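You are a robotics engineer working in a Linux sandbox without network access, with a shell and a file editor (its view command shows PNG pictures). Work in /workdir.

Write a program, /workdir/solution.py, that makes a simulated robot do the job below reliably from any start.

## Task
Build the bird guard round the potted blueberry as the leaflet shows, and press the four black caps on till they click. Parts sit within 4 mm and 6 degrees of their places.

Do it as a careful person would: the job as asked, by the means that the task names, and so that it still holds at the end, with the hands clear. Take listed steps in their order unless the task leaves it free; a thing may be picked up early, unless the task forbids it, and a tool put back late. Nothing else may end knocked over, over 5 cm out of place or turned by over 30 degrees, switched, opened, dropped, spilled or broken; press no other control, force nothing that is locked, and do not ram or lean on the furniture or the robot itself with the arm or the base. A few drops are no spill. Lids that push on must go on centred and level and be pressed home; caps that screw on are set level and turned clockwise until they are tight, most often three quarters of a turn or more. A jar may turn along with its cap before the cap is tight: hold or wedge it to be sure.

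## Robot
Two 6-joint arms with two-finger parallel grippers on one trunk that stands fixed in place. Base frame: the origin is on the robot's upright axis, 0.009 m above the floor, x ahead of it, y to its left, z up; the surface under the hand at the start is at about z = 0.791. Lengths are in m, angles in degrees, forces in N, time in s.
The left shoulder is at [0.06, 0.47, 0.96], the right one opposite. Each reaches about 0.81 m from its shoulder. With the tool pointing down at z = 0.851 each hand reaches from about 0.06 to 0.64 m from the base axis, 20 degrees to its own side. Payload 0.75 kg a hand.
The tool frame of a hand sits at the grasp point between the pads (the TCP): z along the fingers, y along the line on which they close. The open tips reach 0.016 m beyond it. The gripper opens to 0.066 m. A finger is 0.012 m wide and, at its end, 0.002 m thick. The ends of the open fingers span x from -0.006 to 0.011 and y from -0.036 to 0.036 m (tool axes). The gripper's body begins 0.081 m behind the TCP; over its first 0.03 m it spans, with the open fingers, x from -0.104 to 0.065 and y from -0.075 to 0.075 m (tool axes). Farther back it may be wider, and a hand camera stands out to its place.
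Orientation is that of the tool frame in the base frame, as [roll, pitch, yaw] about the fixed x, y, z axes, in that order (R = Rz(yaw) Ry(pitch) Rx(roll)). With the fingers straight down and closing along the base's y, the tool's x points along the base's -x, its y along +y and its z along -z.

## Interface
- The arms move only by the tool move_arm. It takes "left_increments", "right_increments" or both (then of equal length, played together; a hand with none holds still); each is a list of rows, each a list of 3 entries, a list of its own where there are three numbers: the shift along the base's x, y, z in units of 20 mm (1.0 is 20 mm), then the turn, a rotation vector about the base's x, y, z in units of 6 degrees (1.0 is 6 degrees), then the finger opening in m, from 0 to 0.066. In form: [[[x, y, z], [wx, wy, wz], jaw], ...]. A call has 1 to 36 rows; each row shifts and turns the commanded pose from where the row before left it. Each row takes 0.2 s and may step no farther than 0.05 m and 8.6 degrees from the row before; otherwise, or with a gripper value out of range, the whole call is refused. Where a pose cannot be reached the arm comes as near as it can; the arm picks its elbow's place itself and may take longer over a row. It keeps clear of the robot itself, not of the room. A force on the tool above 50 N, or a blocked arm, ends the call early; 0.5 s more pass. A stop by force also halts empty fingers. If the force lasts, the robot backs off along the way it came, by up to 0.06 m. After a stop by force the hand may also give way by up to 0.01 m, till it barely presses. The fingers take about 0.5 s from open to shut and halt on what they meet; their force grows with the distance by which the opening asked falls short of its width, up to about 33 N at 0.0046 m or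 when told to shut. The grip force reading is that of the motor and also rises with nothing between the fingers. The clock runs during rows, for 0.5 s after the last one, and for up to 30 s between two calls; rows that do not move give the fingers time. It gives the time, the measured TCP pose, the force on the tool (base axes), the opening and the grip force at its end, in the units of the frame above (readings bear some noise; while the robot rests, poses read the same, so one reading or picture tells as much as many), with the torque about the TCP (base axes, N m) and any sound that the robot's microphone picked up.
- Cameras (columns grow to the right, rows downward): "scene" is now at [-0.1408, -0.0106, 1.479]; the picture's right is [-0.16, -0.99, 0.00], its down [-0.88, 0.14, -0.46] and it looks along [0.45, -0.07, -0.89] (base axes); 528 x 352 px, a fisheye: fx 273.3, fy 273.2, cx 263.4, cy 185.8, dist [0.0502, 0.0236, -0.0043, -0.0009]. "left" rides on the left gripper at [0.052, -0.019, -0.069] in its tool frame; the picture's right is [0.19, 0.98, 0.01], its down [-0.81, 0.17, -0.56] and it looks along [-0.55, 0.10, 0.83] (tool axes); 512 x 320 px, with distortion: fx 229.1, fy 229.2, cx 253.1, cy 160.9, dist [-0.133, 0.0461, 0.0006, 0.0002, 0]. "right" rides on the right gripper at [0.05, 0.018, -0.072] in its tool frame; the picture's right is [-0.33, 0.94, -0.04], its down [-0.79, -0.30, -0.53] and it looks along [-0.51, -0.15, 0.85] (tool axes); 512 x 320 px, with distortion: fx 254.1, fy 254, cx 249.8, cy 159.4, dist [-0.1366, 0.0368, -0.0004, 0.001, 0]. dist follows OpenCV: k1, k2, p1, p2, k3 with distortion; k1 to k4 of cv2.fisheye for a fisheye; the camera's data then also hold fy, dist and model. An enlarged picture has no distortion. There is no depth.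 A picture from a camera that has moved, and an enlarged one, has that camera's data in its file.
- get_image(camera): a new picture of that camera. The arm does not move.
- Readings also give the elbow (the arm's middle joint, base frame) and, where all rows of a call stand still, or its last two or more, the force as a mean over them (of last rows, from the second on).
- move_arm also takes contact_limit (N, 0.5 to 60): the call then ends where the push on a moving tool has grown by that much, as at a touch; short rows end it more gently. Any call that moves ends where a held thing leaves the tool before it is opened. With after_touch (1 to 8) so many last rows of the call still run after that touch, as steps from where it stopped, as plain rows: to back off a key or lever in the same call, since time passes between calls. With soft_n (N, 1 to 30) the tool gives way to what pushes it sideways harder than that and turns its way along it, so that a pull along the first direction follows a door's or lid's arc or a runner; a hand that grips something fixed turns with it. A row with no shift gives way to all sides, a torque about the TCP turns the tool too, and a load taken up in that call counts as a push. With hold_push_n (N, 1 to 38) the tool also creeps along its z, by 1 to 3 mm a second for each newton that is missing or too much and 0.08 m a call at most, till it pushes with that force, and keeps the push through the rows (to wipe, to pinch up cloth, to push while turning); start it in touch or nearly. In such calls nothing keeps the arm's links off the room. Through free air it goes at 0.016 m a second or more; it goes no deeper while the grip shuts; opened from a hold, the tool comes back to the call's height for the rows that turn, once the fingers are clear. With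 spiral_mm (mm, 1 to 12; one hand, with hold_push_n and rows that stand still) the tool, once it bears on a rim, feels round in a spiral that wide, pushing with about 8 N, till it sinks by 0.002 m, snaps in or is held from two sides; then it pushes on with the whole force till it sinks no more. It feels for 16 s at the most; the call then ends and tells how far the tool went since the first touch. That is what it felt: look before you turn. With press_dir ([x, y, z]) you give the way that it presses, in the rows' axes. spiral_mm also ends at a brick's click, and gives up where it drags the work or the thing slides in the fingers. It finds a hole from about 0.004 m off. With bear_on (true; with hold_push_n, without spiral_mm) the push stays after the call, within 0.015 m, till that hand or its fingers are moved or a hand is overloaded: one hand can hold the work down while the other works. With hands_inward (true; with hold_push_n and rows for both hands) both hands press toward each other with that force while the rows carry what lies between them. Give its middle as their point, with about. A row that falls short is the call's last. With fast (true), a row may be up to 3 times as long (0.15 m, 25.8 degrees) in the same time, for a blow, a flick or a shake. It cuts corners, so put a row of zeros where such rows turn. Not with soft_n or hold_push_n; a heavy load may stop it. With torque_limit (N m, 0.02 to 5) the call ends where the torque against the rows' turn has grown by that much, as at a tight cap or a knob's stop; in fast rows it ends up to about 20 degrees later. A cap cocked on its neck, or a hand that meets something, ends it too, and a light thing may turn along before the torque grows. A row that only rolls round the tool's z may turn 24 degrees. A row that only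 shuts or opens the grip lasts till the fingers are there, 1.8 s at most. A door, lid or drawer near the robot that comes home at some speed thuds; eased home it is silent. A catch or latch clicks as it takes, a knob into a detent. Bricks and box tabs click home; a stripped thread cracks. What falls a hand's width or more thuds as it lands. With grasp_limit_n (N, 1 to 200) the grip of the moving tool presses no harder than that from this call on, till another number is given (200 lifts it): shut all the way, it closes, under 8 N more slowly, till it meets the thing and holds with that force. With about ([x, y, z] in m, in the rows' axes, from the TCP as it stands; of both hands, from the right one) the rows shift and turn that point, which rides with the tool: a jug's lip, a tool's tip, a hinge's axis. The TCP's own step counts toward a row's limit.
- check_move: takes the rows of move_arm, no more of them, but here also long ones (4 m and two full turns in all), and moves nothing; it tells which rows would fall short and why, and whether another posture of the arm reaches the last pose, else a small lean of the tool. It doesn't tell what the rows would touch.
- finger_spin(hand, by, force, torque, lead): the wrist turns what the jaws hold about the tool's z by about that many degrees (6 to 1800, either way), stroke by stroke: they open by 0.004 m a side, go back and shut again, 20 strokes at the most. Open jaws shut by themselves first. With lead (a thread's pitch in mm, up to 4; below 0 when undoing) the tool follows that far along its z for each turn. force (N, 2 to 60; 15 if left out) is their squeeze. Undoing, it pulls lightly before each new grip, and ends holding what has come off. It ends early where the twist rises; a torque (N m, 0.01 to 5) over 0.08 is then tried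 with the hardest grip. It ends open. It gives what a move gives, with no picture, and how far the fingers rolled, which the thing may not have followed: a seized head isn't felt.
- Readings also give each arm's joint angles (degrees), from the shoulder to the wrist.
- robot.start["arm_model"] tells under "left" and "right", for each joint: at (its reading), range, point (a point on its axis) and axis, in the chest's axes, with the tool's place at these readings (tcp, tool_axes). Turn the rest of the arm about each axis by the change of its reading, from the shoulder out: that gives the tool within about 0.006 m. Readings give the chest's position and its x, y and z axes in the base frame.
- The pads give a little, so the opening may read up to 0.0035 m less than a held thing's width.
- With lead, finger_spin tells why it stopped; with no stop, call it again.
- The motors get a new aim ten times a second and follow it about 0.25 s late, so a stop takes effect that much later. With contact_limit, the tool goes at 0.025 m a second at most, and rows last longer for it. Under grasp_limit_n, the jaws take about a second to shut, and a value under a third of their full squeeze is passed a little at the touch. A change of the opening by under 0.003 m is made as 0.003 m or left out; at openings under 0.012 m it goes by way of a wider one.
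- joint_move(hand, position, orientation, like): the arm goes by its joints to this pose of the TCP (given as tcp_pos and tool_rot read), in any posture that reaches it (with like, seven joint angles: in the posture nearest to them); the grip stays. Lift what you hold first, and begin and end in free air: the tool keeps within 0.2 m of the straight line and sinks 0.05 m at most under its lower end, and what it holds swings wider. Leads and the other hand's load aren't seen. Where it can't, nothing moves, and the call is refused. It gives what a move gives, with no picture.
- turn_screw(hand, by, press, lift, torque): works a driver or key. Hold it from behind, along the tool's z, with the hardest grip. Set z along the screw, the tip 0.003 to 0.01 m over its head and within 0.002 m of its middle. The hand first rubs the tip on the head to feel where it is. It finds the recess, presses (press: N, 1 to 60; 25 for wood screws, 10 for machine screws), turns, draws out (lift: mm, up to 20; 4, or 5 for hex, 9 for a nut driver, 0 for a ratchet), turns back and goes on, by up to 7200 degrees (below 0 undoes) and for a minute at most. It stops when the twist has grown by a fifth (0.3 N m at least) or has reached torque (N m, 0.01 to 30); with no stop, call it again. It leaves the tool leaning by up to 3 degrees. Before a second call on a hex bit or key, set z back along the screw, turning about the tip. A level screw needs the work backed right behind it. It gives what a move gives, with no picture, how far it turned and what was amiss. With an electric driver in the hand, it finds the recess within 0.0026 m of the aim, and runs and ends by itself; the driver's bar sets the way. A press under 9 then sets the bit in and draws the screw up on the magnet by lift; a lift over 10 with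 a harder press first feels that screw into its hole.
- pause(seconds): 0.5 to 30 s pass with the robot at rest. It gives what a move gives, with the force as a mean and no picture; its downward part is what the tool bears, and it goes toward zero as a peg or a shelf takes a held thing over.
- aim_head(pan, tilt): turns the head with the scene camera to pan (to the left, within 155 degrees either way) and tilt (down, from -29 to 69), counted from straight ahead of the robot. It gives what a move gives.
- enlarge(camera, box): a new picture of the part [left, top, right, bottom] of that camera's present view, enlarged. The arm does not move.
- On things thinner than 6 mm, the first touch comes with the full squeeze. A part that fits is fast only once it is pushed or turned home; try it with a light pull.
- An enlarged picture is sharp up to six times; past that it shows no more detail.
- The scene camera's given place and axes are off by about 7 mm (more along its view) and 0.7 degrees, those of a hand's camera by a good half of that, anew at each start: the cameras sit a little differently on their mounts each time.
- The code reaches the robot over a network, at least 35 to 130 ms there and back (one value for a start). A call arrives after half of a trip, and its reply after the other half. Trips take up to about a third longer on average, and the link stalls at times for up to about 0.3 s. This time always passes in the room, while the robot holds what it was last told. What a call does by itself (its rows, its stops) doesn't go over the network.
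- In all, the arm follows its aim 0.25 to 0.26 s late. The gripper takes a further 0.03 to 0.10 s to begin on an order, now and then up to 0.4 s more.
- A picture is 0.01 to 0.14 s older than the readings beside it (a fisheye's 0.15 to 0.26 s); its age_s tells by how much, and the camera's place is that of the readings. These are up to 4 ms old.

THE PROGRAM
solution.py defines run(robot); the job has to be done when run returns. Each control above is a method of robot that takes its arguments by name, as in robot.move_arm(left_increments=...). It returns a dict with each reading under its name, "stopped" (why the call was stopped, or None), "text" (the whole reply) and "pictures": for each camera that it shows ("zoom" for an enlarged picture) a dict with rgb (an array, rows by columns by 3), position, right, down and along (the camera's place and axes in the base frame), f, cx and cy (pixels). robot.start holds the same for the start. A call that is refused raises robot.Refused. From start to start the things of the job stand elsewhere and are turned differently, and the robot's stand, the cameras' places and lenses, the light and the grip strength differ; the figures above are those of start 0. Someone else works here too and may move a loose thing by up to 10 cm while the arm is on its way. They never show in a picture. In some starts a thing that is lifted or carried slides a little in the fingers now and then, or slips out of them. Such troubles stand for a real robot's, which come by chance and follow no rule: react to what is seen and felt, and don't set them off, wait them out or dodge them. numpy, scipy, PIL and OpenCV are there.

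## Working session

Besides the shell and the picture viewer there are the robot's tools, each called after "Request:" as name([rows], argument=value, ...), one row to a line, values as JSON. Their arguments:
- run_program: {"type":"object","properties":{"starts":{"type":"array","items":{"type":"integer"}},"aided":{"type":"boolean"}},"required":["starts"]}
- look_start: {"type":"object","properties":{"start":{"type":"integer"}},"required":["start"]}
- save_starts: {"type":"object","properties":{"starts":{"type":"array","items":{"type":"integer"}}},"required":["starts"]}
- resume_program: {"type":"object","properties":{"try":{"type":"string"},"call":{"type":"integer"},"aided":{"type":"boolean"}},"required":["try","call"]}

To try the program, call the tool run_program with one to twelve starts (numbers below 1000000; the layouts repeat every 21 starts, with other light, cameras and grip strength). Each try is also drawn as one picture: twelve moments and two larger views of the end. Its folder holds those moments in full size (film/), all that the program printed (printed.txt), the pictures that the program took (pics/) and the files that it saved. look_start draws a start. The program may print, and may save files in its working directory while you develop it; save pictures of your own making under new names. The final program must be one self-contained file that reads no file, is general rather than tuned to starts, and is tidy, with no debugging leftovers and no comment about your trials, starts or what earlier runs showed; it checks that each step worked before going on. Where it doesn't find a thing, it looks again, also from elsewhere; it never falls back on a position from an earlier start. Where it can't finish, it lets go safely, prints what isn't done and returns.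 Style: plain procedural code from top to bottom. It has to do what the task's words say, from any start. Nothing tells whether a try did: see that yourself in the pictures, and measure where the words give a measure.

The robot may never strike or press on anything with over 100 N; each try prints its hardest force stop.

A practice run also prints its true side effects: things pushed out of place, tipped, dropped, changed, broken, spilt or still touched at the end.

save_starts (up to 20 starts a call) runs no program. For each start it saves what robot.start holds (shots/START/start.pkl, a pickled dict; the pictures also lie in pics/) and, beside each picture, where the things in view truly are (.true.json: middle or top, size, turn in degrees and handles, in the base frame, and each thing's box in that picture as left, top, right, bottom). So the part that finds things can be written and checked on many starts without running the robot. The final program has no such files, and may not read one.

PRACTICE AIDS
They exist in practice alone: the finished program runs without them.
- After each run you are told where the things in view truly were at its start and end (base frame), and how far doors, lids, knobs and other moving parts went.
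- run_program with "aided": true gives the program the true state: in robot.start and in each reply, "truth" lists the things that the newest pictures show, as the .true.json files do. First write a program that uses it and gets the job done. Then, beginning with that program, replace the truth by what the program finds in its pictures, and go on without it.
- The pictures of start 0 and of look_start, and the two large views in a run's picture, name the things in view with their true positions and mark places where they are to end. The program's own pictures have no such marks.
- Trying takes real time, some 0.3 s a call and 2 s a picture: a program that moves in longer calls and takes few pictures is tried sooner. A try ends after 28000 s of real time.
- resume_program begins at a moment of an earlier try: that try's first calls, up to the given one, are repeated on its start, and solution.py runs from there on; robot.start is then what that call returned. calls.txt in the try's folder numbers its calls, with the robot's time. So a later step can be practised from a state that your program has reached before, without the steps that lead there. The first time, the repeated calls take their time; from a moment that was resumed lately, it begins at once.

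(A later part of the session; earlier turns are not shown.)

```bash
cd /workdir && cat src/g_skills.py
```

```text
# ---------------------------------------------------------------- measuring on the way

# How a part may sit in its seat: mm sideways and upward, degrees of tilt and yaw.
PLAY = {'saucer': (3, 2, 3, 0), 'plant': (2, 2, 2, 0), 'post': (0.5, 6, 0.4, 1), 'panel': (0.5, 10, 0.3, 0.3),
        'roof': (1.5, 3, 1.5, 1), 'scarer': (1, 4, 3, 0)}


def likest(kind, pose, wanted):
    """Of the poses that the part's symmetry makes the same, the one nearest to that wanted."""
    M = inv(pose) @ wanted
    angle, fold = heading([M[X, X] + M[Y, Y], M[Y, X] - M[X, Y]]), FOLD.get(kind, 0.01)
    return pose @ turn(Z, fold * round(angle / fold))


def slippage(hand):
    """Typical steps of the part between the fingers."""
    rock = 0.008 if arms[hand]['held']['kind'] in ('post', 'panel') else 0.02
    return np.diag([0.003, 0.001, 0.003, rock, 0.07, rock]) @ np.kron(np.eye(2), tool_pose(hand)[:3, :3].T)


def hold(hand, part):
    arms[hand].update(held=part, grip=inv(part['pose']) @ tool_pose(hand))


def match_held(hand, views):
    """The best match for a held part. If that is poor, it may have turned far in the fingers, a cap even over."""
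    part, tool = arms[hand]['held'], tool_pose(hand)
    kind, hiding, pads = part['kind'], blockers(part), tool @ shift(0.004, 0, 0.01)
    guess = tool @ inv(squared(kind, arms[hand]['grip']))
    guesses = guess @ turn(Z, span(16, 8) if kind == 'scarer' else [0])
    if has_fallen(kind, guess):
        guesses = guess @ shift(z=span(0.024, 0.008))
    pose, score = best_match(views, kind, guesses, slippage(hand), hiding, tool[:3, 3])
    if score > SURE[kind] + (0.14 if kind == 'cap' else 0.1):
        return pose, score
    swing, skew = grid(np.arange(0, 360, 24), span(30, 30)) if kind == 'cap' else grid(span(45, 15), [0])
    freedom = slippage(hand) * np.c_[[2, 2, 2, 4, 2, 4]]
    matches = [best_match(views, kind, [turned], freedom, hiding, pads[:3, 3])
               for turned in pads @ turn(Z, skew) @ turn(Y, swing) @ inv(pads) @ guess]
    off_pads = [gap(pads[None, :3, 3], barrier([dict(part, pose=other)])) for other, _ in [*matches, (guess, 0)]]
    matches = [match for match, off in zip(matches, off_pads) if off < max(off_pads[-1], 0) + 0.003]
    return best_of([(pose, score)] + [match for match in matches if match[1] > score + 0.06])


def match_loose(part, views):
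    """The best match for a part that is left to itself.

    A cap may have rolled, a panel's foot may stand beside its holder, and anything else may be cocked."""
    kind, hiding = part['kind'], blockers(part)
    pose, score = match_standing(views, kind, part['pose'], hiding)
    others = []
    if kind == 'cap':
        others = [cap_near(view, middle_of(part), 0.021, hiding)[0] for view in views]
    elif kind == 'panel':
        others = pose @ shift(z=mm(PANEL_TOP)) @ turn(Y, [-5, 5]) @ shift(z=-mm(PANEL_TOP))
    for other, better in (match_standing(views, kind, guess, hiding) for guess in others):
        if better > score + 0.03 * (kind == 'panel'):
            pose, score = other, better
    if kind not in ('base', 'cap'):
        cocked, better = best_match(views, kind, [part['pose']], leeway(4, 4, 3, 3), hiding)
        points = body(dict(part, pose=cocked))
        floor = np.minimum(height_at(relief(), points), state['board height'])
        if better > score + 0.06 and np.all(points[:, Z] > floor - 0.003):
            return cocked, better
    return pose, score


def match_fallen(part, views):
    """The best match for a fallen post or panel, which may be propped up and lie another way round."""
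    kind, hiding, heights, guesses = part['kind'], blockers(part), relief(), [part['pose']] * 3
    spots = middle_of(part) + np.transpose(grid(span(0.045, 0.003), span(0.045, 0.003), [0]))
    for tilt in FALLEN[kind]:
        batches = [resting(kind, stance, spots, heights) for stance in lying([tilt], 3)]
        for view in views:
            guesses += sweep(view, edge_field(view, 3), kind, batches, 3, 0.015)
    pose, _ = best_of(match_standing(views, kind, guess, hiding) for guess in guesses)
    slid = pose @ shift(z=span(0.024, 0.008))
    pose, score = best_match(views, kind, slid, 0.6 * depth_leeway(pose), hiding)
    guesses = slid @ turned_over(kind, 180 if kind == 'post' else 90)
    other, better = best_match(views, kind, guesses, 0.6 * depth_leeway(pose), hiding)
    return (other, better) if better > score + 0.01 else (pose, score)


def match(part, views, freedom=None):
    """Bring a part's pose up to date, whether it is held, loose, or left with just that freedom."""
    kind, hand = part['kind'], holder(part)
    if hand:
        pose, score = match_held(hand, views)
    elif freedom is not None:
        pose, score = best_match(views, kind, [part['pose']], freedom, blockers(part))
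    elif has_fallen(kind, part['pose']):
        pose, score = match_fallen(part, views)
    else:
        pose, score = match_loose(part, views)
    part['lost'] = score < (SURE_OF_FALLEN if has_fallen(kind, pose) and not hand else SURE[kind] - 0.05)
    if part['lost']:
        raise Setback(f'the {kind} is not seen where it should be')
    part['pose'] = likest(kind, pose, part['pose'])
    if hand:
        hold(hand, part)


def bearer(kind, seat):
    """The part of the guard on which a part sits."""
    under = [t for t in guard() if t['kind'] == {'cap': 'post', 'scarer': 'roof'}.get(kind, 'base')]
    return min(under, key=lambda t: np.linalg.norm((t['pose'] - things[0]['pose'] @ seat)[:2, 3]))


def place(kind, seat):
    """Where a seat is now."""
    pose, under = things[0]['pose'] @ seat, bearer(kind, seat)
    if under is not things[0]:
        pose[:2, 3] = apply(under['pose'], [0, 0, pose[Z, 3] - under['pose'][Z, 3]])[:2]
    return pose


def on_board(pose):
    return shift(z=state['board height'] - pose[Z, 3]) @ upright(pose)


def follow_guard(views, *along):
    """Follow the guard if it has been pushed a little; say whether its base was seen well."""
    base = things[0]
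    pose, score = best_match(views, 'base', [base['pose']], leeway(0.7, 0, 0, 0.3), blockers(base))
    pushed, better = best_match(views, 'base', [base['pose']], leeway(5, 0, 0, 1.5), blockers(base))
    if better > score + 0.12:
        pose, score = pushed, better
    if score > SURE['base']:
        move_group([*guard(), *along], pose)
    return score > SURE['base']


def measure(part, seat):
    """Measure a part and the guard in the same pictures; give the step from the part to its seat."""
    kind, hand, under = part['kind'], holder(part), bearer(part['kind'], seat)
    mouth = apply(place(kind, seat), mm(block((-25, 25), (-25, 25), (DEPTH[kind] - 35, DEPTH[kind]))))
    views, whole = look(np.vstack([body(part), mouth])), look(body(things[0]), ['scene'])
    follow_guard(whole, *[part] * (not hand))
    own = [part], slippage(hand) if hand else leeway(*PLAY[kind])
    match(part, views, own[1])
    fit(views + whole, [(guard(), leeway(1, 0.1, 0, 0.3)), own], blockers(), (6, 4, 3, 2))
    if under is not things[0]:
        top = {'kind': 'pin' if kind == 'cap' else 'roof', 'pose': under['pose']}
        hiding = blockers(under) + [top]
        top['pose'], score = best_match(views, top['kind'], [top['pose']], leeway(1.5, 0, 0, 0), hiding[:-1])
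        if score > 0.35:
            fit(views, [([top], leeway(1, 0, 0, 0)), own], hiding)
            under['pose'] = top['pose']
    if hand:
        hold(hand, part)
    return between(part['pose'], likest(kind, place(kind, seat), part['pose']))


def is_home(part, seat):
    miss = measure(part, seat)
    return np.linalg.norm(miss[:3]) < 0.0035 and np.linalg.norm(miss[3:]) < np.radians(4.5)


def sits(part, seat):
    """Check whether a part that was left at this seat is home in it, and if so count it to the guard.

    In doubt, look again with the arms out of the head's way."""
    kind, left_at = part['kind'], part['pose']
    with suppress(Setback):
        part['fitted'] = part.get('clicked') if kind == 'cap' else is_home(part, seat)
    if not part.get('fitted') and kind != 'cap':
        part['pose'] = left_at
        for hand in SIDE:
            rest(hand)
        watch('left' if (left_at - things[0]['pose'])[Y, 3] > 0 else 'right', part)
        part['fitted'] = is_home(part, seat)
    if part['fitted'] and kind in ('post', 'panel'):
        part['pose'] = place(kind, seat)
    return part['fitted']


def watch(hand, part, tilts=(40, 52, 64, 76), descent=0):
    """Put the idle hand's camera where it sees the part's lower end, from another side than the head does.

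    It leaves room for that descent of the other hand."""
    other = OTHER[hand]
    target, standing = part['pose'][:3, 3], without(things, part) + arm_things(other)
    lowered = inverse(other, shift(z=-np.linspace(0, descent, 4)) @ tool_pose(other))
    obstacles = barrier(surroundings() + [t for q in lowered for t in arm_things(other, q)])
    marks = apply(part['pose'], shapes[part['kind']]['edges'][::3, :3])
    weights = np.exp((target[Z] - marks[:, Z]) / 0.08)
    head_ray = unit(target - camera_pose('scene')[:3, 3])

    def merit(q):
        eye = forward(hand, q) @ arms[hand]['mount']
        seen = ~hidden(eye[:3, 3], marks, standing + arm_things(hand, q, OPEN))
        shown = len(lens_pixels(hand, eye, marks)) / len(marks) * len(lens_pixels(hand, eye, [target - [0, 0, 0.04]]))
        ray = target - eye[:3, 3]
        return shown * weights[seen].sum() / weights.sum() * np.linalg.norm(np.cross(unit(ray), head_ray)) \
            - np.linalg.norm(ray) - 0.15 * (q is not arms[hand]['q'])

    aim = (target + middle_of(part)) / 2
    choice = viewpoints(hand, aim, heading(target - shoulder(hand)) + span(60, 15), tilts, (0.24, 0.3, 0.38))
    for q in sorted([arms[hand]['q'], *choice], key=merit, reverse=True):
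        if gap(cloud(arm_things(hand, q, OPEN)), obstacles, 0.05) > 0.035:
            if q is not arms[hand]['q']:
                travel(hand, q, OPEN)
            return


def nearer_hand(point):
    return 'left' if point[Y] > 0 else 'right'


def search(kind):
    """Look for a part with the hands' cameras, first where the head's view is blocked.

    A tall part could be anywhere in the hands' way, so then they keep above the whole kit."""
    whole, spots = overview(), bench_spots(0.02).reshape(-1, 3) + [0, 0, 0.005]
    obstacles = barrier(surroundings())
    spots = spots[[gap(spot[None], obstacles) > 0 for spot in spots]]
    open_to_head = framed(whole, spots) & ~hidden(whole['eye'][:3, 3], spots, blockers())
    doubt = np.where(open_to_head, 1, 6)
    near = np.linalg.norm(spots[:, None] - spots, axis=2) < 0.11
    state['keep high'], sought = kind != 'cap', missing(kind)
    while doubt.sum() > 0.1 * len(spots) and missing(kind) == sought:
        best = (near @ doubt).argmax()
        patch, hand = {'kind': 'roof', 'pose': shift(*spots[best])}, nearer_hand(spots[best])
        doubt[near[best]] = 0
        with suppress(Setback):
            watch(hand, patch, (16, 28, 40, 52) if state['keep high'] else (28, 40, 52, 64))
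        for view in look(body(patch), [hand], 0.04):
            shared = spots[open_to_head & framed(view, spots) & ~hidden(view['eye'][:3, 3], spots, blockers())]
            if len(shared):
                ratios = np.divide(*[colours_at(v, project(v, shared)[None]) for v in (view, whole)])
                view['white'] = whole['white'] * np.median(ratios, axis=(0, 1))
                find_parts(view, kind)
    state['keep high'] = False


def examine_fallen():
    """Look at fallen posts and panels from a second side too, and forget those that do not show there."""
    for part in [t for t in things if has_fallen(t['kind'], t['pose'])]:
        state['keep high'] = True
        with suppress(Setback):
            watch(nearer_hand(middle_of(part)), part, (16, 28, 40, 52))
        state['keep high'] = False
        things[:] = without(things, part)
        pose, score = match_fallen(part, look(body(part), margin=0.035))
        if score > SURE_OF_FALLEN and has_room(part['kind'], pose):
            things.append(dict(part, pose=pose))
        else:
            state['in vain'].append(middle_of(part))
            state['upset'].discard(part['kind'])


# ---------------------------------------------------------------- handling

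SQUEEZE = {'saucer': 14, 'plant': 8, 'scarer': 5}  # in N; all else takes the hardest grip


def gripped(hand):
    arm, kind = arms[hand], arms[hand]['held']['kind']
    return not arm['slipped'] and 0.4 * mm(WIDTH[kind]) < arm['width'] < 1.3 * breadth(kind, arm['grip']) + 0.004


def take(hand, part, grip):
    """Close on a part, unless a second look shows that it lies otherwise."""
    kind, planned = part['kind'], part['pose']
    travel(hand, inverse(hand, drawn_back(kind, planned @ grip)), jaw_gap(kind, grip))
    match(part, look(body(part), margin=0.025))
    change = between(planned, part['pose'])
    if not holder(part) and (np.linalg.norm(change[:3]) > 0.008 or np.linalg.norm(change[3:]) > 0.2):
        return False
    tool = part['pose'] @ grip
    glide(hand, nudge(tool, 0.7 * between(tool, drawn_back(kind, tool))))
    glide(hand, tool)
    settle(hand, tool, 0.001)
    set_jaw(hand, 0, grasp_limit_n=SQUEEZE.get(kind, 200))
    hold(hand, part)
    if not gripped(hand):
        let_go(hand)
        raise Setback(f'the {hand} hand missed the {kind}')
    return True


def let_go(hand):
    kind = arms[hand]['held']['kind']
    arms[hand]['held'] = None
    set_jaw(hand, jaw_gap(kind, arms[hand]['grip']))
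    glide(hand, drawn_back(kind, tool_pose(hand)))


def lift(hand, height):
    feel(hand, shift(z=height) @ forward(hand, arms[hand]['aim']), step=0.005)


def move_base():
    """Slide the base a little if the arms then reach round it better. Say whether that is settled."""
    base, goal = things[0], best_stand()
    grip, costs = square_grips('base')
    grip, costs = (twins('base', np.eye(4))[:, None] @ grip).reshape(-1, 4, 4), np.tile(costs, 4)
    stops = [(base['pose'][None], 0, 0), (goal[None], 0, 0)]
    cost, g, hand = min((*cheapest(hand, base, (grip, costs), stops)[:2], hand) for hand in SIDE)
    if base.get('slid') or cost == np.inf or np.allclose(goal, base['pose']):
        return True
    if not take(hand, base, grip[g]):
        return False
    base['slid'] = True
    feel(hand, shift(z=0.001) @ goal @ arms[hand]['grip'], step=0.005)
    let_go(hand)
    base['pose'] = on_board(base['pose'])
    if not follow_guard(look(body(base), margin=0.03)):
        raise Setback('the base is not where it was slid')
    return True


def hand_over(hand, meeting, grip):
    part = arms[hand]['held']
    travel(hand, inverse(hand, meeting @ arms[hand]['grip']))
    part['pose'] = part['pose'] @ turn(Z, 180)
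    hold(hand, part)
    take(OTHER[hand], part, grip)
    let_go(hand)


def put_down(hand, pose):
    """Set the held part down in this pose; if it has turned in the fingers, as it hangs."""
    arm, part = arms[hand], arms[hand]['held']
    travel(hand, inverse(hand, shift(z=0.02) @ pose @ arm['grip']))
    with suppress(Setback):
        watch(OTHER[hand], part)
        match(part, look(body(part)))
    if np.linalg.norm(between(part['pose'], pose)[3:]) > 0.1:
        pose = shift(z=body(dict(part, pose=pose))[:, Z].min() - body(part)[:, Z].min()) @ part['pose']
    glide(hand, shift(z=0.001) @ pose @ arm['grip'], step=0.004)
    let_go(hand)


def lay_aside(hand):
    """Set the held part down on the board, whichever way up it is."""
    part = arms[hand]['held']
    hanging = turn(Z, np.arange(0, 360, 15)) @ part['pose']
    poses = np.concatenate([resting(part['kind'], stance, free_spots(part), relief()) for stance in hanging])
    cost, _, poses = cheapest(hand, part, (arms[hand]['grip'][None], np.zeros(1)), [(poses, 0.03, 0)])
    if cost < np.inf:
        put_down(hand, poses[0])


def rake(hand, swing, cap):
    """Lower the held panel beside a cap and lead it through these poses. Then see where the cap has got to."""
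    tools = swing @ arms[hand]['grip']
    travel(hand, inverse(hand, shift(z=0.035) @ tools[0]))
    settle(hand, shift(z=0.03) @ tools[0], 0.002)
    glide(hand, *tools, tools[-2], shift(z=0.035) @ tools[-2], step=0.003)
    things[:] = without(things, cap)
    rest(hand)
    find_caps(overview(), [])


def line_up(hand, seat, offset):
    """Bring the held part to this offset from its seat, as the cameras see them."""
    arm, part, planned = arms[hand], arms[hand]['held'], arms[hand]['grip']
    for _ in range(3):
        measure(part, seat)
        if np.linalg.norm(between(planned, arm['grip'])[3:]) > 0.2:
            raise Setback(f"the {part['kind']} has turned in the fingers")
        goal = place(part['kind'], seat) @ offset
        miss = between(part['pose'], goal)
        near = np.linalg.norm(miss[:2]) + 0.06 * np.linalg.norm(miss[3:]) < 0.005
        tool = shift(z=0 if near else 0.005) @ goal @ arm['grip']
        glide(hand, tool, step=0.005)
        settle(hand, tool, 0.0007, inv(arm['grip'])[:3, 3])
        if near:
            return


def way_in(hand, kind, seat):
    """The offsets from its seat through which a part is led in.

    Into a tight socket or holder it dips one corner of its foot, slides to the wall, and stands up there."""
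    mouth = depth(kind, seat)
    if kind != 'post' and mouth != mm(HOLDER_TOP):
        above, inside = {'saucer': (-14, -25), 'plant': (-4, -22.5), 'panel': (4, -34)}.get(kind, (4, -9))
        return shift(z=mouth + mm([above, inside]))
    toward = np.sign(apply(inv(seat), shoulder(hand))[:2])
    corner = shift(*toward * mm(POST_HALF if kind == 'post' else [WIDTH[kind] / 2, RAIL_HALF]))
    return [shift(*-toward * mm(inset), mouth + mm(height)) @ corner @ turn(Y, tilt * toward[X])
            @ turn(X, -tilt * toward[Y]) @ inv(corner)
            for inset, height, tilt in ((2, 4, 4), (2, -3, 4), (-1.5, -4, 4), (-1, -7, 0), (0, -13, 0))]


def bear_down(hand, point):
    """Push straight down at this point, harder and harder, till something clicks. Say whether it did."""
    arm, clicks = arms[hand], state['clicks']
    joints, axes = joint_axes(hand, arm['q'])
    slack, per_newton = arm['command'], -GIVE * np.cross(axes, point - joints)[:, Z]
    with suppress(Setback):
        for force in (8, 14, 20, 25, 30, 34, 38, 42, 46, 50):
            send(hand, [slack + f * per_newton for f in (force - 3, force, force)])
            if state['clicks'] > clicks or (tool_pose(hand) - forward(hand, arm['aim']))[Z, 3] < -0.012:
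                break
    send(hand, np.linspace(arm['command'], resting_command(hand), 4)[1:])
    return state['clicks'] > clicks


def press_home(hand, cap):
    """Set the corners of the half-shut fingers on a cap's dome and bear down on it."""
    tilt = np.arange(20, 80, 10)
    touches = shift(0.002, 0, mm(30)) @ pointing(tilt) @ shift(-0.011, 0, -0.016)
    cost, g, poses = cheapest(hand, cap, (touches, ((tilt - 60) / 40) ** 2), [(twins('cap', cap['pose']), 0.015, 0)])
    if cost == np.inf:
        raise Setback(f'the {hand} hand cannot get at the top of the cap')
    tool = poses[0] @ touches[g]
    travel(hand, inverse(hand, shift(z=0.015) @ tool), 0.013)
    settle(hand, shift(z=0.005) @ tool, 0.0007)
    feel(hand, tool)
    cap['clicked'] = bear_down(hand, cap['pose'][:3, 3])
    glide(hand, shift(z=0.015) @ tool)


def seat_part(hand, seat, release):
    """Carry the held part over its seat, put it in, and let go at the pose of release."""
    arm, part = arms[hand], arms[hand]['held']
    kind, release = part['kind'], inv(things[0]['pose']) @ release
    early = release[Z, 3] - seat[Z, 3]
    seat = shift(z=-early) @ release
    way = way_in(hand, kind, place(kind, seat))
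    travel(hand, inverse(hand, shift(z=0.008) @ place(kind, seat) @ way[0] @ arm['grip']))
    watch(OTHER[hand], part, descent=way[0][Z, 3] - early)
    clicks = state['clicks']
    for scope in (0, 0, 0.0008, 0.0012, 0.0012):
        aside = shift(*chance.normal(0, scope, 2))
        line_up(hand, seat, aside @ way[0])
        feel(hand, *[place(kind, seat) @ aside @ offset @ arm['grip'] for offset in way[1:]], step=0.002)
        miss = measure(part, seat)
        if np.linalg.norm(miss[:2]) < (0.002 if kind == 'plant' else 0.007) and -miss[Z] < way[-1][Z, 3] + 0.005:
            break
        lift(hand, way[0][Z, 3] - way[-1][Z, 3] + 0.008)
    else:
        raise Setback(f'the {kind} does not go into its place')
    if -miss[Z] - early > 0.002:
        lift(hand, miss[Z] + early + 0.001 + tool_pose(hand)[Z, 3] - forward(hand, arm['aim'])[Z, 3])
    part['pose'] = likest(kind, place(kind, seat), part['pose'])
    let_go(hand)
    part['clicked'] = kind == 'cap' and state['clicks'] > clicks
    if kind == 'cap' and not part['clicked']:
        press_home(hand, part)
```

```bash
cd /workdir && cat src/h_main.py; sed -n 195,305p src/c_vision.py; cat t98.py; cat t96.py t97.py
```

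```text
# ---------------------------------------------------------------- the job

def wake(robot):
    """Take the first readings and raise both arms out of the view."""
    start = robot.start
    state.update({'robot': robot, 'lens': dict(start['pictures']), 'head error': np.eye(4), 'clicks': 0,
                  'board height': 0.81, 'keep high': True, 'in vain': [], 'upset': set(), 'searches': 0})
    for hand in SIDE:
        mount = inv(read_pose(start, hand)) @ given_pose(start['pictures'][hand])
        arms[hand] = {'shoulder': shift(*shoulder(hand)), 'offsets': np.zeros(6), 'flex': np.zeros(6),
                      'given mount': mount, 'mount': mount, 'jaw': OPEN, 'held': None, 'slipped': False}
    take_readings(start)
    draw_robot()
    draw_kit(0.00102)
    for hand, arm in arms.items():
        arm['command'] = resting_command(hand)
        drawn_in = np.r_[arm['q'][0], REST[1:5], arm['q'][5]]
        drive(hand, np.vstack([np.linspace(a, b, int(stride(hand, a, b) / 0.03) + 2)[1:]
                               for a, b in ((arm['q'], drawn_in), (drawn_in, REST))]))


def candidates(kind, seat):
    """The parts to choose from: one in a hand, else one at the seat, else any that could topple, else all."""
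    if not loose(kind):
        take_stock()
    if not loose(kind):
        search(kind)
    if not loose(kind):
        state['searches'] += 1
        raise Setback(f'no loose {kind} is to be found')
    held = [part for part in loose(kind) if holder(part)]
    there = [part for part in loose(kind) if stands_at(part, place(kind, seat))]
    return held or there or strays(kind) or loose(kind)


def pick_up(trip, seat):
    """Take a part and lift it. A cap close to the things round the kit is taken by the very tips and drawn away."""
    hand, part = trip['hand'], trip['part']
    kind, part['pose'] = part['kind'], trip['poses'][0]
    wary = kind == 'cap' and gap(body(part) + [0, 0, 0.02], barrier(state['room'])) < 0.012
    if take(hand, part, trip['grip'] @ shift(0.002 * wary, 0, -0.003 * wary)):
        if wary:
            feel(hand, forward(hand, arms[hand]['aim']) @ shift(0.006, 0, -0.018))
        lift(hand, headroom(part, place(kind, seat)))
        if kind != 'cap':
            match(part, look(body(part), margin=0.025))


def carry_on(parts, seat):
    """Take one of these parts one step nearer to the seat."""
    trip = plan(parts, things[0]['pose'] @ seat)
    hand, part = trip['hand'], trip['part']
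    if not holder(part):
        pick_up(trip, seat)
    elif not gripped(hand):
        raise Setback(f"the {part['kind']} has slipped out of the {hand} hand")
    elif trip['way'] == 'hand over':
        hand_over(hand, trip['poses'][-1], trip['next grip'])
    elif trip['way'] == 'put down':
        put_down(hand, trip['poses'][-1])
    else:
        seat_part(hand, seat, trip['poses'][-1])


def advance(kind, seat):
    """Say whether a part of this kind sits in the seat; if not, bring one nearer."""
    parts = candidates(kind, seat)
    if not holder(parts[0]) and stands_at(parts[0], place(kind, seat)) and sits(parts[0], seat):
        return True
    carry_on(parts, seat)
    return False


def inspect_panels():
    """Look from the side too, since the head cannot tell whether a panel stands in its holder or leans against it."""
    panels = sorted(loose('panel'), key=lambda part: part['pose'][X, 3])
    for hand, panel in zip(SIDE, panels[1:]):
        with suppress(Setback):
            watch(hand, panel)
    views = look(cloud(panels)) if panels else []
    for panel in panels:
        with suppress(Setback):
            match(panel, views)


def rack_panels():
    """Take a panel that could topple one step nearer to an empty holder; say whether none is left."""
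    empty = [pose for pose in holder_poses('panel')
             if not any(in_holder(part, pose) and not holder(part) for part in loose('panel'))]
    if not any(map(holder, loose('panel'))) and not strays('panel'):
        return True
    state['seat'] = inv(things[0]['pose']) @ empty[0]
    carry_on(candidates('panel', state['seat']), state['seat'])
    return False


def rake_caps(seat):
    """Use the last panel to push a cap that lies out of reach nearer; say whether there is no more to push."""
    panel = candidates('panel', seat)[0]
    for cap in [cap for cap in loose('cap') if remoteness(middle_of(cap)) > REACH]:
        hand = holder(panel) or nearer_hand(middle_of(cap))
        if not holder(panel):
            watch(hand, cap)
            match(cap, look(body(cap), margin=0.025))
        for trip in sorted(raking_plans(hand, panel, cap), key=lambda p: p['cost'])[:1]:
            if holder(panel):
                rake(hand, trip['swing'], cap)
            else:
                pick_up(trip, seat)
            return False
    return True


def take_stock():
    """After a setback, draw both arms back and see afresh where everything is."""
    for hand, arm in arms.items():
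        if arm['held'] is things[0]:
            let_go(hand)
            things[0]['pose'] = on_board(things[0]['pose'])
        if arm['held'] and not gripped(hand):
            things[:] = without(things, arm['held'])
            state['upset'].add(arm['held']['kind'])
            with suppress(Setback):
                let_go(hand)
        with suppress(Setback):
            if arm['held']:
                glide(hand, shift(z=headroom(arm['held'], things[0]['pose'] @ state['seat'])) @ tool_pose(hand))
            else:
                rest(hand)
    view, board = overview(), state['board']
    board['pose'] = best_match([view], 'board', [board['pose']], leeway(2, 0, 0, 0.7), blockers(board))[0]
    if not follow_guard([view]):
        pose, score = find_base(view)
        if score > SURE['base']:
            move_group(guard(), on_board(likest('base', pose, things[0]['pose'])))
            follow_guard([view])
    if not any(arm['held'] for arm in arms.values()):
        survey(view)
        examine_fallen()


def persevere(step, *arguments):
    """Repeat a step till it says that it is done, and take stock after each setback."""
    for _ in range(20):
        try:
            if step(*arguments):
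                return
        except Setback as trouble:
            print(f'Setback: {trouble}.')
            with suppress(Setback):
                take_stock()
    raise Setback('twenty attempts were not enough')


def leave_off():
    """Set down what the hands still hold, and draw them back."""
    for hand, arm in arms.items():
        with suppress(Setback):
            if arm['held']:
                lay_aside(hand)
        with suppress(Setback):
            rest(hand)


def run(robot):
    fitted = 0
    try:
        wake(robot)
        face_board()
        survey(calibrate())
        examine_fallen()
        for kind in filter(missing, ('plant', 'post', 'panel')):
            search(kind)
        inspect_panels()
        persevere(rack_panels)
        persevere(move_base)
        for kind, state['seat'] in seats():
            if kind == 'panel' and sum(t['kind'] == kind for t in guard()) == 3:
                if missing('cap'):
                    take_stock()
                persevere(rake_caps, state['seat'])
            persevere(advance, kind, state['seat'])
            fitted += 1
        print('The bird guard is built, and all four caps have clicked.')
    except (Setback, robot.Refused) as trouble:
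        print(f"Stopped, since {trouble}. Not fitted: {', '.join(kind for kind, _ in seats()[fitted:])}.")
    if things:
        leave_off()
        found = cv2.remap(field, P[:, X] / depth, P[:, Y] / depth, cv2.INTER_LINEAR)
        sums.append(found.reshape(len(part), -1) @ doubled)
    return np.concatenate(sums)


def rate(views, kind, poses, blur, blockers):
    """The mean agreement for each of several poses near the first one."""
    total, count = np.zeros(len(poses)), 0
    for view in views:
        edges = outline(view, kind, poses[0], blockers)
        edges = edges[draw_edges(view, poses[0], edges)[2]]
        if len(edges):
            total += agreement(view, edge_field(view, blur), edges, poses[0], poses)
            count += len(edges)
    return total / max(count, 25)


def scatter(poses, freedom, about, count):
    """The poses, followed by random ones near them; each row of freedom is a typical step about that point."""
    steps = chance.normal(size=(count, len(freedom))) @ freedom
    moves = shift(*(about + steps[:, :3]).T)
    moves[:, :3, :3] = Rotation.from_rotvec(steps[:, 3:]).as_matrix()
    return np.concatenate([poses, moves @ shift(*-about) @ poses[np.arange(count) % len(poses)]])


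def home_in(views, kind, pose, freedom, blockers, about):
    """The pose that agrees best with the views, by a random search from coarse to fine."""
    poses = pose[None]
    for size, blur, count, keep in ((1, 3, 1500, 40), (0.3, 2, 1000, 25), (0.12, 1, 700, 8), (0.04, 1, 300, 1)):
        poses = scatter(poses, size * freedom, about, count)
        poses = poses[np.argsort(-rate(views, kind, poses, blur, blockers))[:keep]]
    return poses[0]


def nearest_edges(view, pixels, normals, reach):
    """Along each normal: the offset to the likeliest edge within reach, and its weight."""
    offsets = span(reach + 1.5, 0.5)
    colours = 0
    for along in range(-2, 3):
        middles = pixels + along * normals[:, ::-1] * [1, -1]
        colours = colours + colours_at(view, middles[:, None] + normals[:, None] * offsets[:, None])
    slope = np.sqrt((((colours[:, 2:] - colours[:, :-2]) / colours.mean(1, keepdims=True)) ** 2).mean(2))
    a, b, c = slope[:, :-2], slope[:, 1:-1], slope[:, 2:]
    peak = (b >= a) & (b > c) & (b > 0.012)
    where = np.where(peak, offsets[2:-2] + 0.25 * (a - c) / np.minimum(a - 2 * b + c, -1e-9), 0)
    weight = np.minimum(b / 0.06, 1) * peak
    best = np.arange(len(pixels)), (weight * np.exp(-1.4 * (where / reach) ** 2)).argmax(1)
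    return where[best], weight[best]


def edge_equations(view, thing, blockers, reach):
    """For the thing's visible edge samples: place, pixels moved per metre, offset to the edge seen, and weight."""
    edges = outline(view, thing['kind'], thing['pose'], without(blockers, thing))
    pixels, normals, inside = draw_edges(view, thing['pose'], edges)
    points, pixels, normals = apply(thing['pose'], edges[inside, :3]), pixels[inside], normals[inside]
    M = projection(view)
    slope = (normals @ M[:2, :3] - (normals * pixels).sum(1)[:, None] * M[Z, :3]) / apply(M, points)[:, 2:]
    return points, slope, *(nearest_edges(view, pixels, normals, reach) if len(points) else ([], []))


def fit(views, groups, blockers, reaches=(3, 2, 2), expected=None):
    """Move rigid groups of things onto their edges. Each group comes with its typical steps, each view with its play.

    The steps count from where the groups are, or for the first from the pose in which it was expected."""
    sizes = [len(freedom) for _, freedom in groups] + [6] * len(views)
    slots = [slice(end - n, end) for n, end in zip(sizes, np.cumsum(sizes))]
    total = np.zeros(sum(sizes))
    if expected is not None:
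        total[slots[0]] = between(expected, groups[0][0][0]['pose']) @ np.linalg.pinv(groups[0][1])
    for reach in reaches:
        equations = [(np.zeros((0, len(total))), [], [])]
        for view, view_slot in zip(views, slots[len(groups):]):
            for (group, freedom), slot in zip(groups, slots):
                for thing in group[:1] + [t for t in group[1:] if t['kind'] in ('post', 'roof')]:
                    points, slope, miss, weight = edge_equations(view, thing, blockers, reach)
                    J = np.zeros((len(points), len(total)))
                    J[:, slot] = np.c_[slope, np.cross(points - group[0]['pose'][:3, 3], slope)] @ freedom.T
                    J[:, view_slot] = -np.c_[slope, np.cross(points - view['eye'][:3, 3], slope)] * view['play']
                    equations.append((J, miss, weight))
        J, miss, weight = (np.concatenate(column) for column in zip(*equations))
        step = np.zeros(len(total))
        for width in np.geomspace(reach / 1.5, max(0.7, reach / 5), 6):
            w = 0.3 * weight / (1 + ((J @ step - miss) / width) ** 2) ** 2
            step = np.linalg.solve(J.T @ (J * w[:, None]) + np.eye(len(total)), J.T @ (w * miss) - total)
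        total += step
        for (group, freedom), slot in zip(groups, slots):
            move_group(group, nudge(group[0]['pose'], step[slot] @ freedom))
        for view, slot in zip(views, slots[len(groups):]):
            view['eye'] = nudge(view['eye'], step[slot] * view['play'])


def best_of(matches):
    return max(matches, key=lambda pose_and_score: pose_and_score[1])


def best_match(views, kind, guesses, freedom, blockers, about=None):
    """Search round each guess; give the best pose, and its agreement with the views from about 0 to 1."""
    results = []
    for guess in guesses:
        pivot = apply(guess, shapes[kind]['middle']) if about is None else about
        steps = freedom + np.c_[np.cross(freedom[:, 3:], guess[:3, 3] - pivot), np.zeros((len(freedom), 3))]
        for start, favour in ((home_in(views, kind, guess, freedom, blockers, pivot), 0), (guess, 0.02)):
            thing, copies = {'kind': kind, 'pose': start}, [dict(view) for view in views]
            fit(copies, [([thing], steps)], blockers, expected=guess)
            results.append((thing['pose'], rate(copies, kind, thing['pose'][None], 1, blockers)[0] + favour))
    return best_of(results)


def leeway(sideways, upward, tilt, yaw):
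    """Typical steps of a standing thing, from mm and degrees."""
    return np.diag(np.r_[np.array([sideways, sideways, upward]) / 1000, np.radians([tilt, tilt, yaw])])
exec(open('off.py').read())
O=sorted(sum((pickle.load(open(f'/tmp/cap_held_b_{h}.pkl','rb')) for h in (0,1)),[]))
print([(o[0][9:],round(o[4],2)) for o in O if abs(o[2]-o[3])>8])
vs,part,T=dump('runs/040_start228/o/0533_cap.pkl');hand=holder(part);tool=tool_pose(hand);ims=[]
for i in range(6):
    P,s=best_match(vs,'cap',[part['pose']],slippage(hand),blockers(part),tool[:3,3]);print(round(s,2),md(between(part['pose'],P)),[rate([v],'cap',P[None],1,blockers(part)) for v in vs])
for v in vs:
    P1,s=best_match([v],'cap',[part['pose']]*3,slippage(hand),blockers(part),tool[:3,3]);print(v['camera'],round(s,2),md(between(part['pose'],P1)))
    ims+=[overlay(v,[part],blockers(),2,gain=1.8)[:,:700],overlay(v,[dict(part,pose=P1)],blockers(part),2,gain=1.8)[:,:700]]
cv2.imwrite('v/m.png',tile(ims,2))
# held / loose cap regression: python3 t96.py held|loose part tag
exec(open('off.py').read())
mode,half,tag=sys.argv[1],int(sys.argv[2]),sys.argv[3]
exec(os.environ.get('PATCH',''))
fs=[f for r in ('025','026','027','028','037','040') for f in sorted(glob.glob(f'runs/{r}_start*/o/*_cap.pkl'))]
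if not os.path.exists('capidx.pkl'):
    I=[]
    for f in fs:
        (s,a,t),vs,part,T=pickle.load(open(f,'rb'));c=[u for u in T if u['name']=='post cap']
        if not c: continue
        m=apply(part['pose'],[0,0,.016]);u=min(c,key=lambda u:np.linalg.norm(m-u['centre']))
        if np.linalg.norm(m-u['centre'])<.025: I.append((f,any(x['held'] is part for x in a.values()),u['tilt'],np.array(u['centre']),lean(part['pose'])))
    pickle.dump(I,open('capidx.pkl','wb'));print(len(I));sys.exit()
I=[i for i in pickle.load(open('capidx.pkl','rb')) if i[1]==(mode=='held')]
odd=[i for i in I if abs(i[2]-i[4])>10 or (mode=='loose' and not 75<i[2]<90) or '228/o/0533' in i[0]]
I=odd+[i for i in I if not any(i is o for o in odd)][::int(os.environ.get('EVERY',4))]
out=[]
for f,_,tilt,c,l0 in I[half::2]:
    vs,part,T=dump(f);t0=time.time()
    if not vs: continue
    P,s=match_held(holder(part),vs) if mode=='held' else match_loose(part,vs)
    out.append((f[5:-8],tilt,l0,lean(P),s,np.linalg.norm(apply(P,shapes['cap']['middle'])-c),time.time()-t0))
pickle.dump(out,open(f'/tmp/cap_{mode}_{tag}_{half}.pkl','wb'))
import pickle,sys,numpy as np
mode,tag=sys.argv[1:3]
O=sorted(sum((pickle.load(open(f'/tmp/cap_{mode}_{tag}_{h}.pkl','rb')) for h in (0,1)),[]))
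good=[o for o in O if abs(o[1]-o[3])<9 and o[5]<.011]
print(len(O),'good',len(good),'score pct',np.percentile([o[4] for o in good],[0,1,5,25,50]).round(2),'time %.2f'%np.mean([o[6] for o in O]),'lean err',np.percentile([abs(o[1]-o[3]) for o in good],[50,90,99]).round(1))
for o in O:
    if o not in good or o[4]<.5: print(o[0],'true',o[1],'from %.0f to %.0f score %.2f err %.0f'%(o[2],o[3],o[4],o[5]*1000))
```

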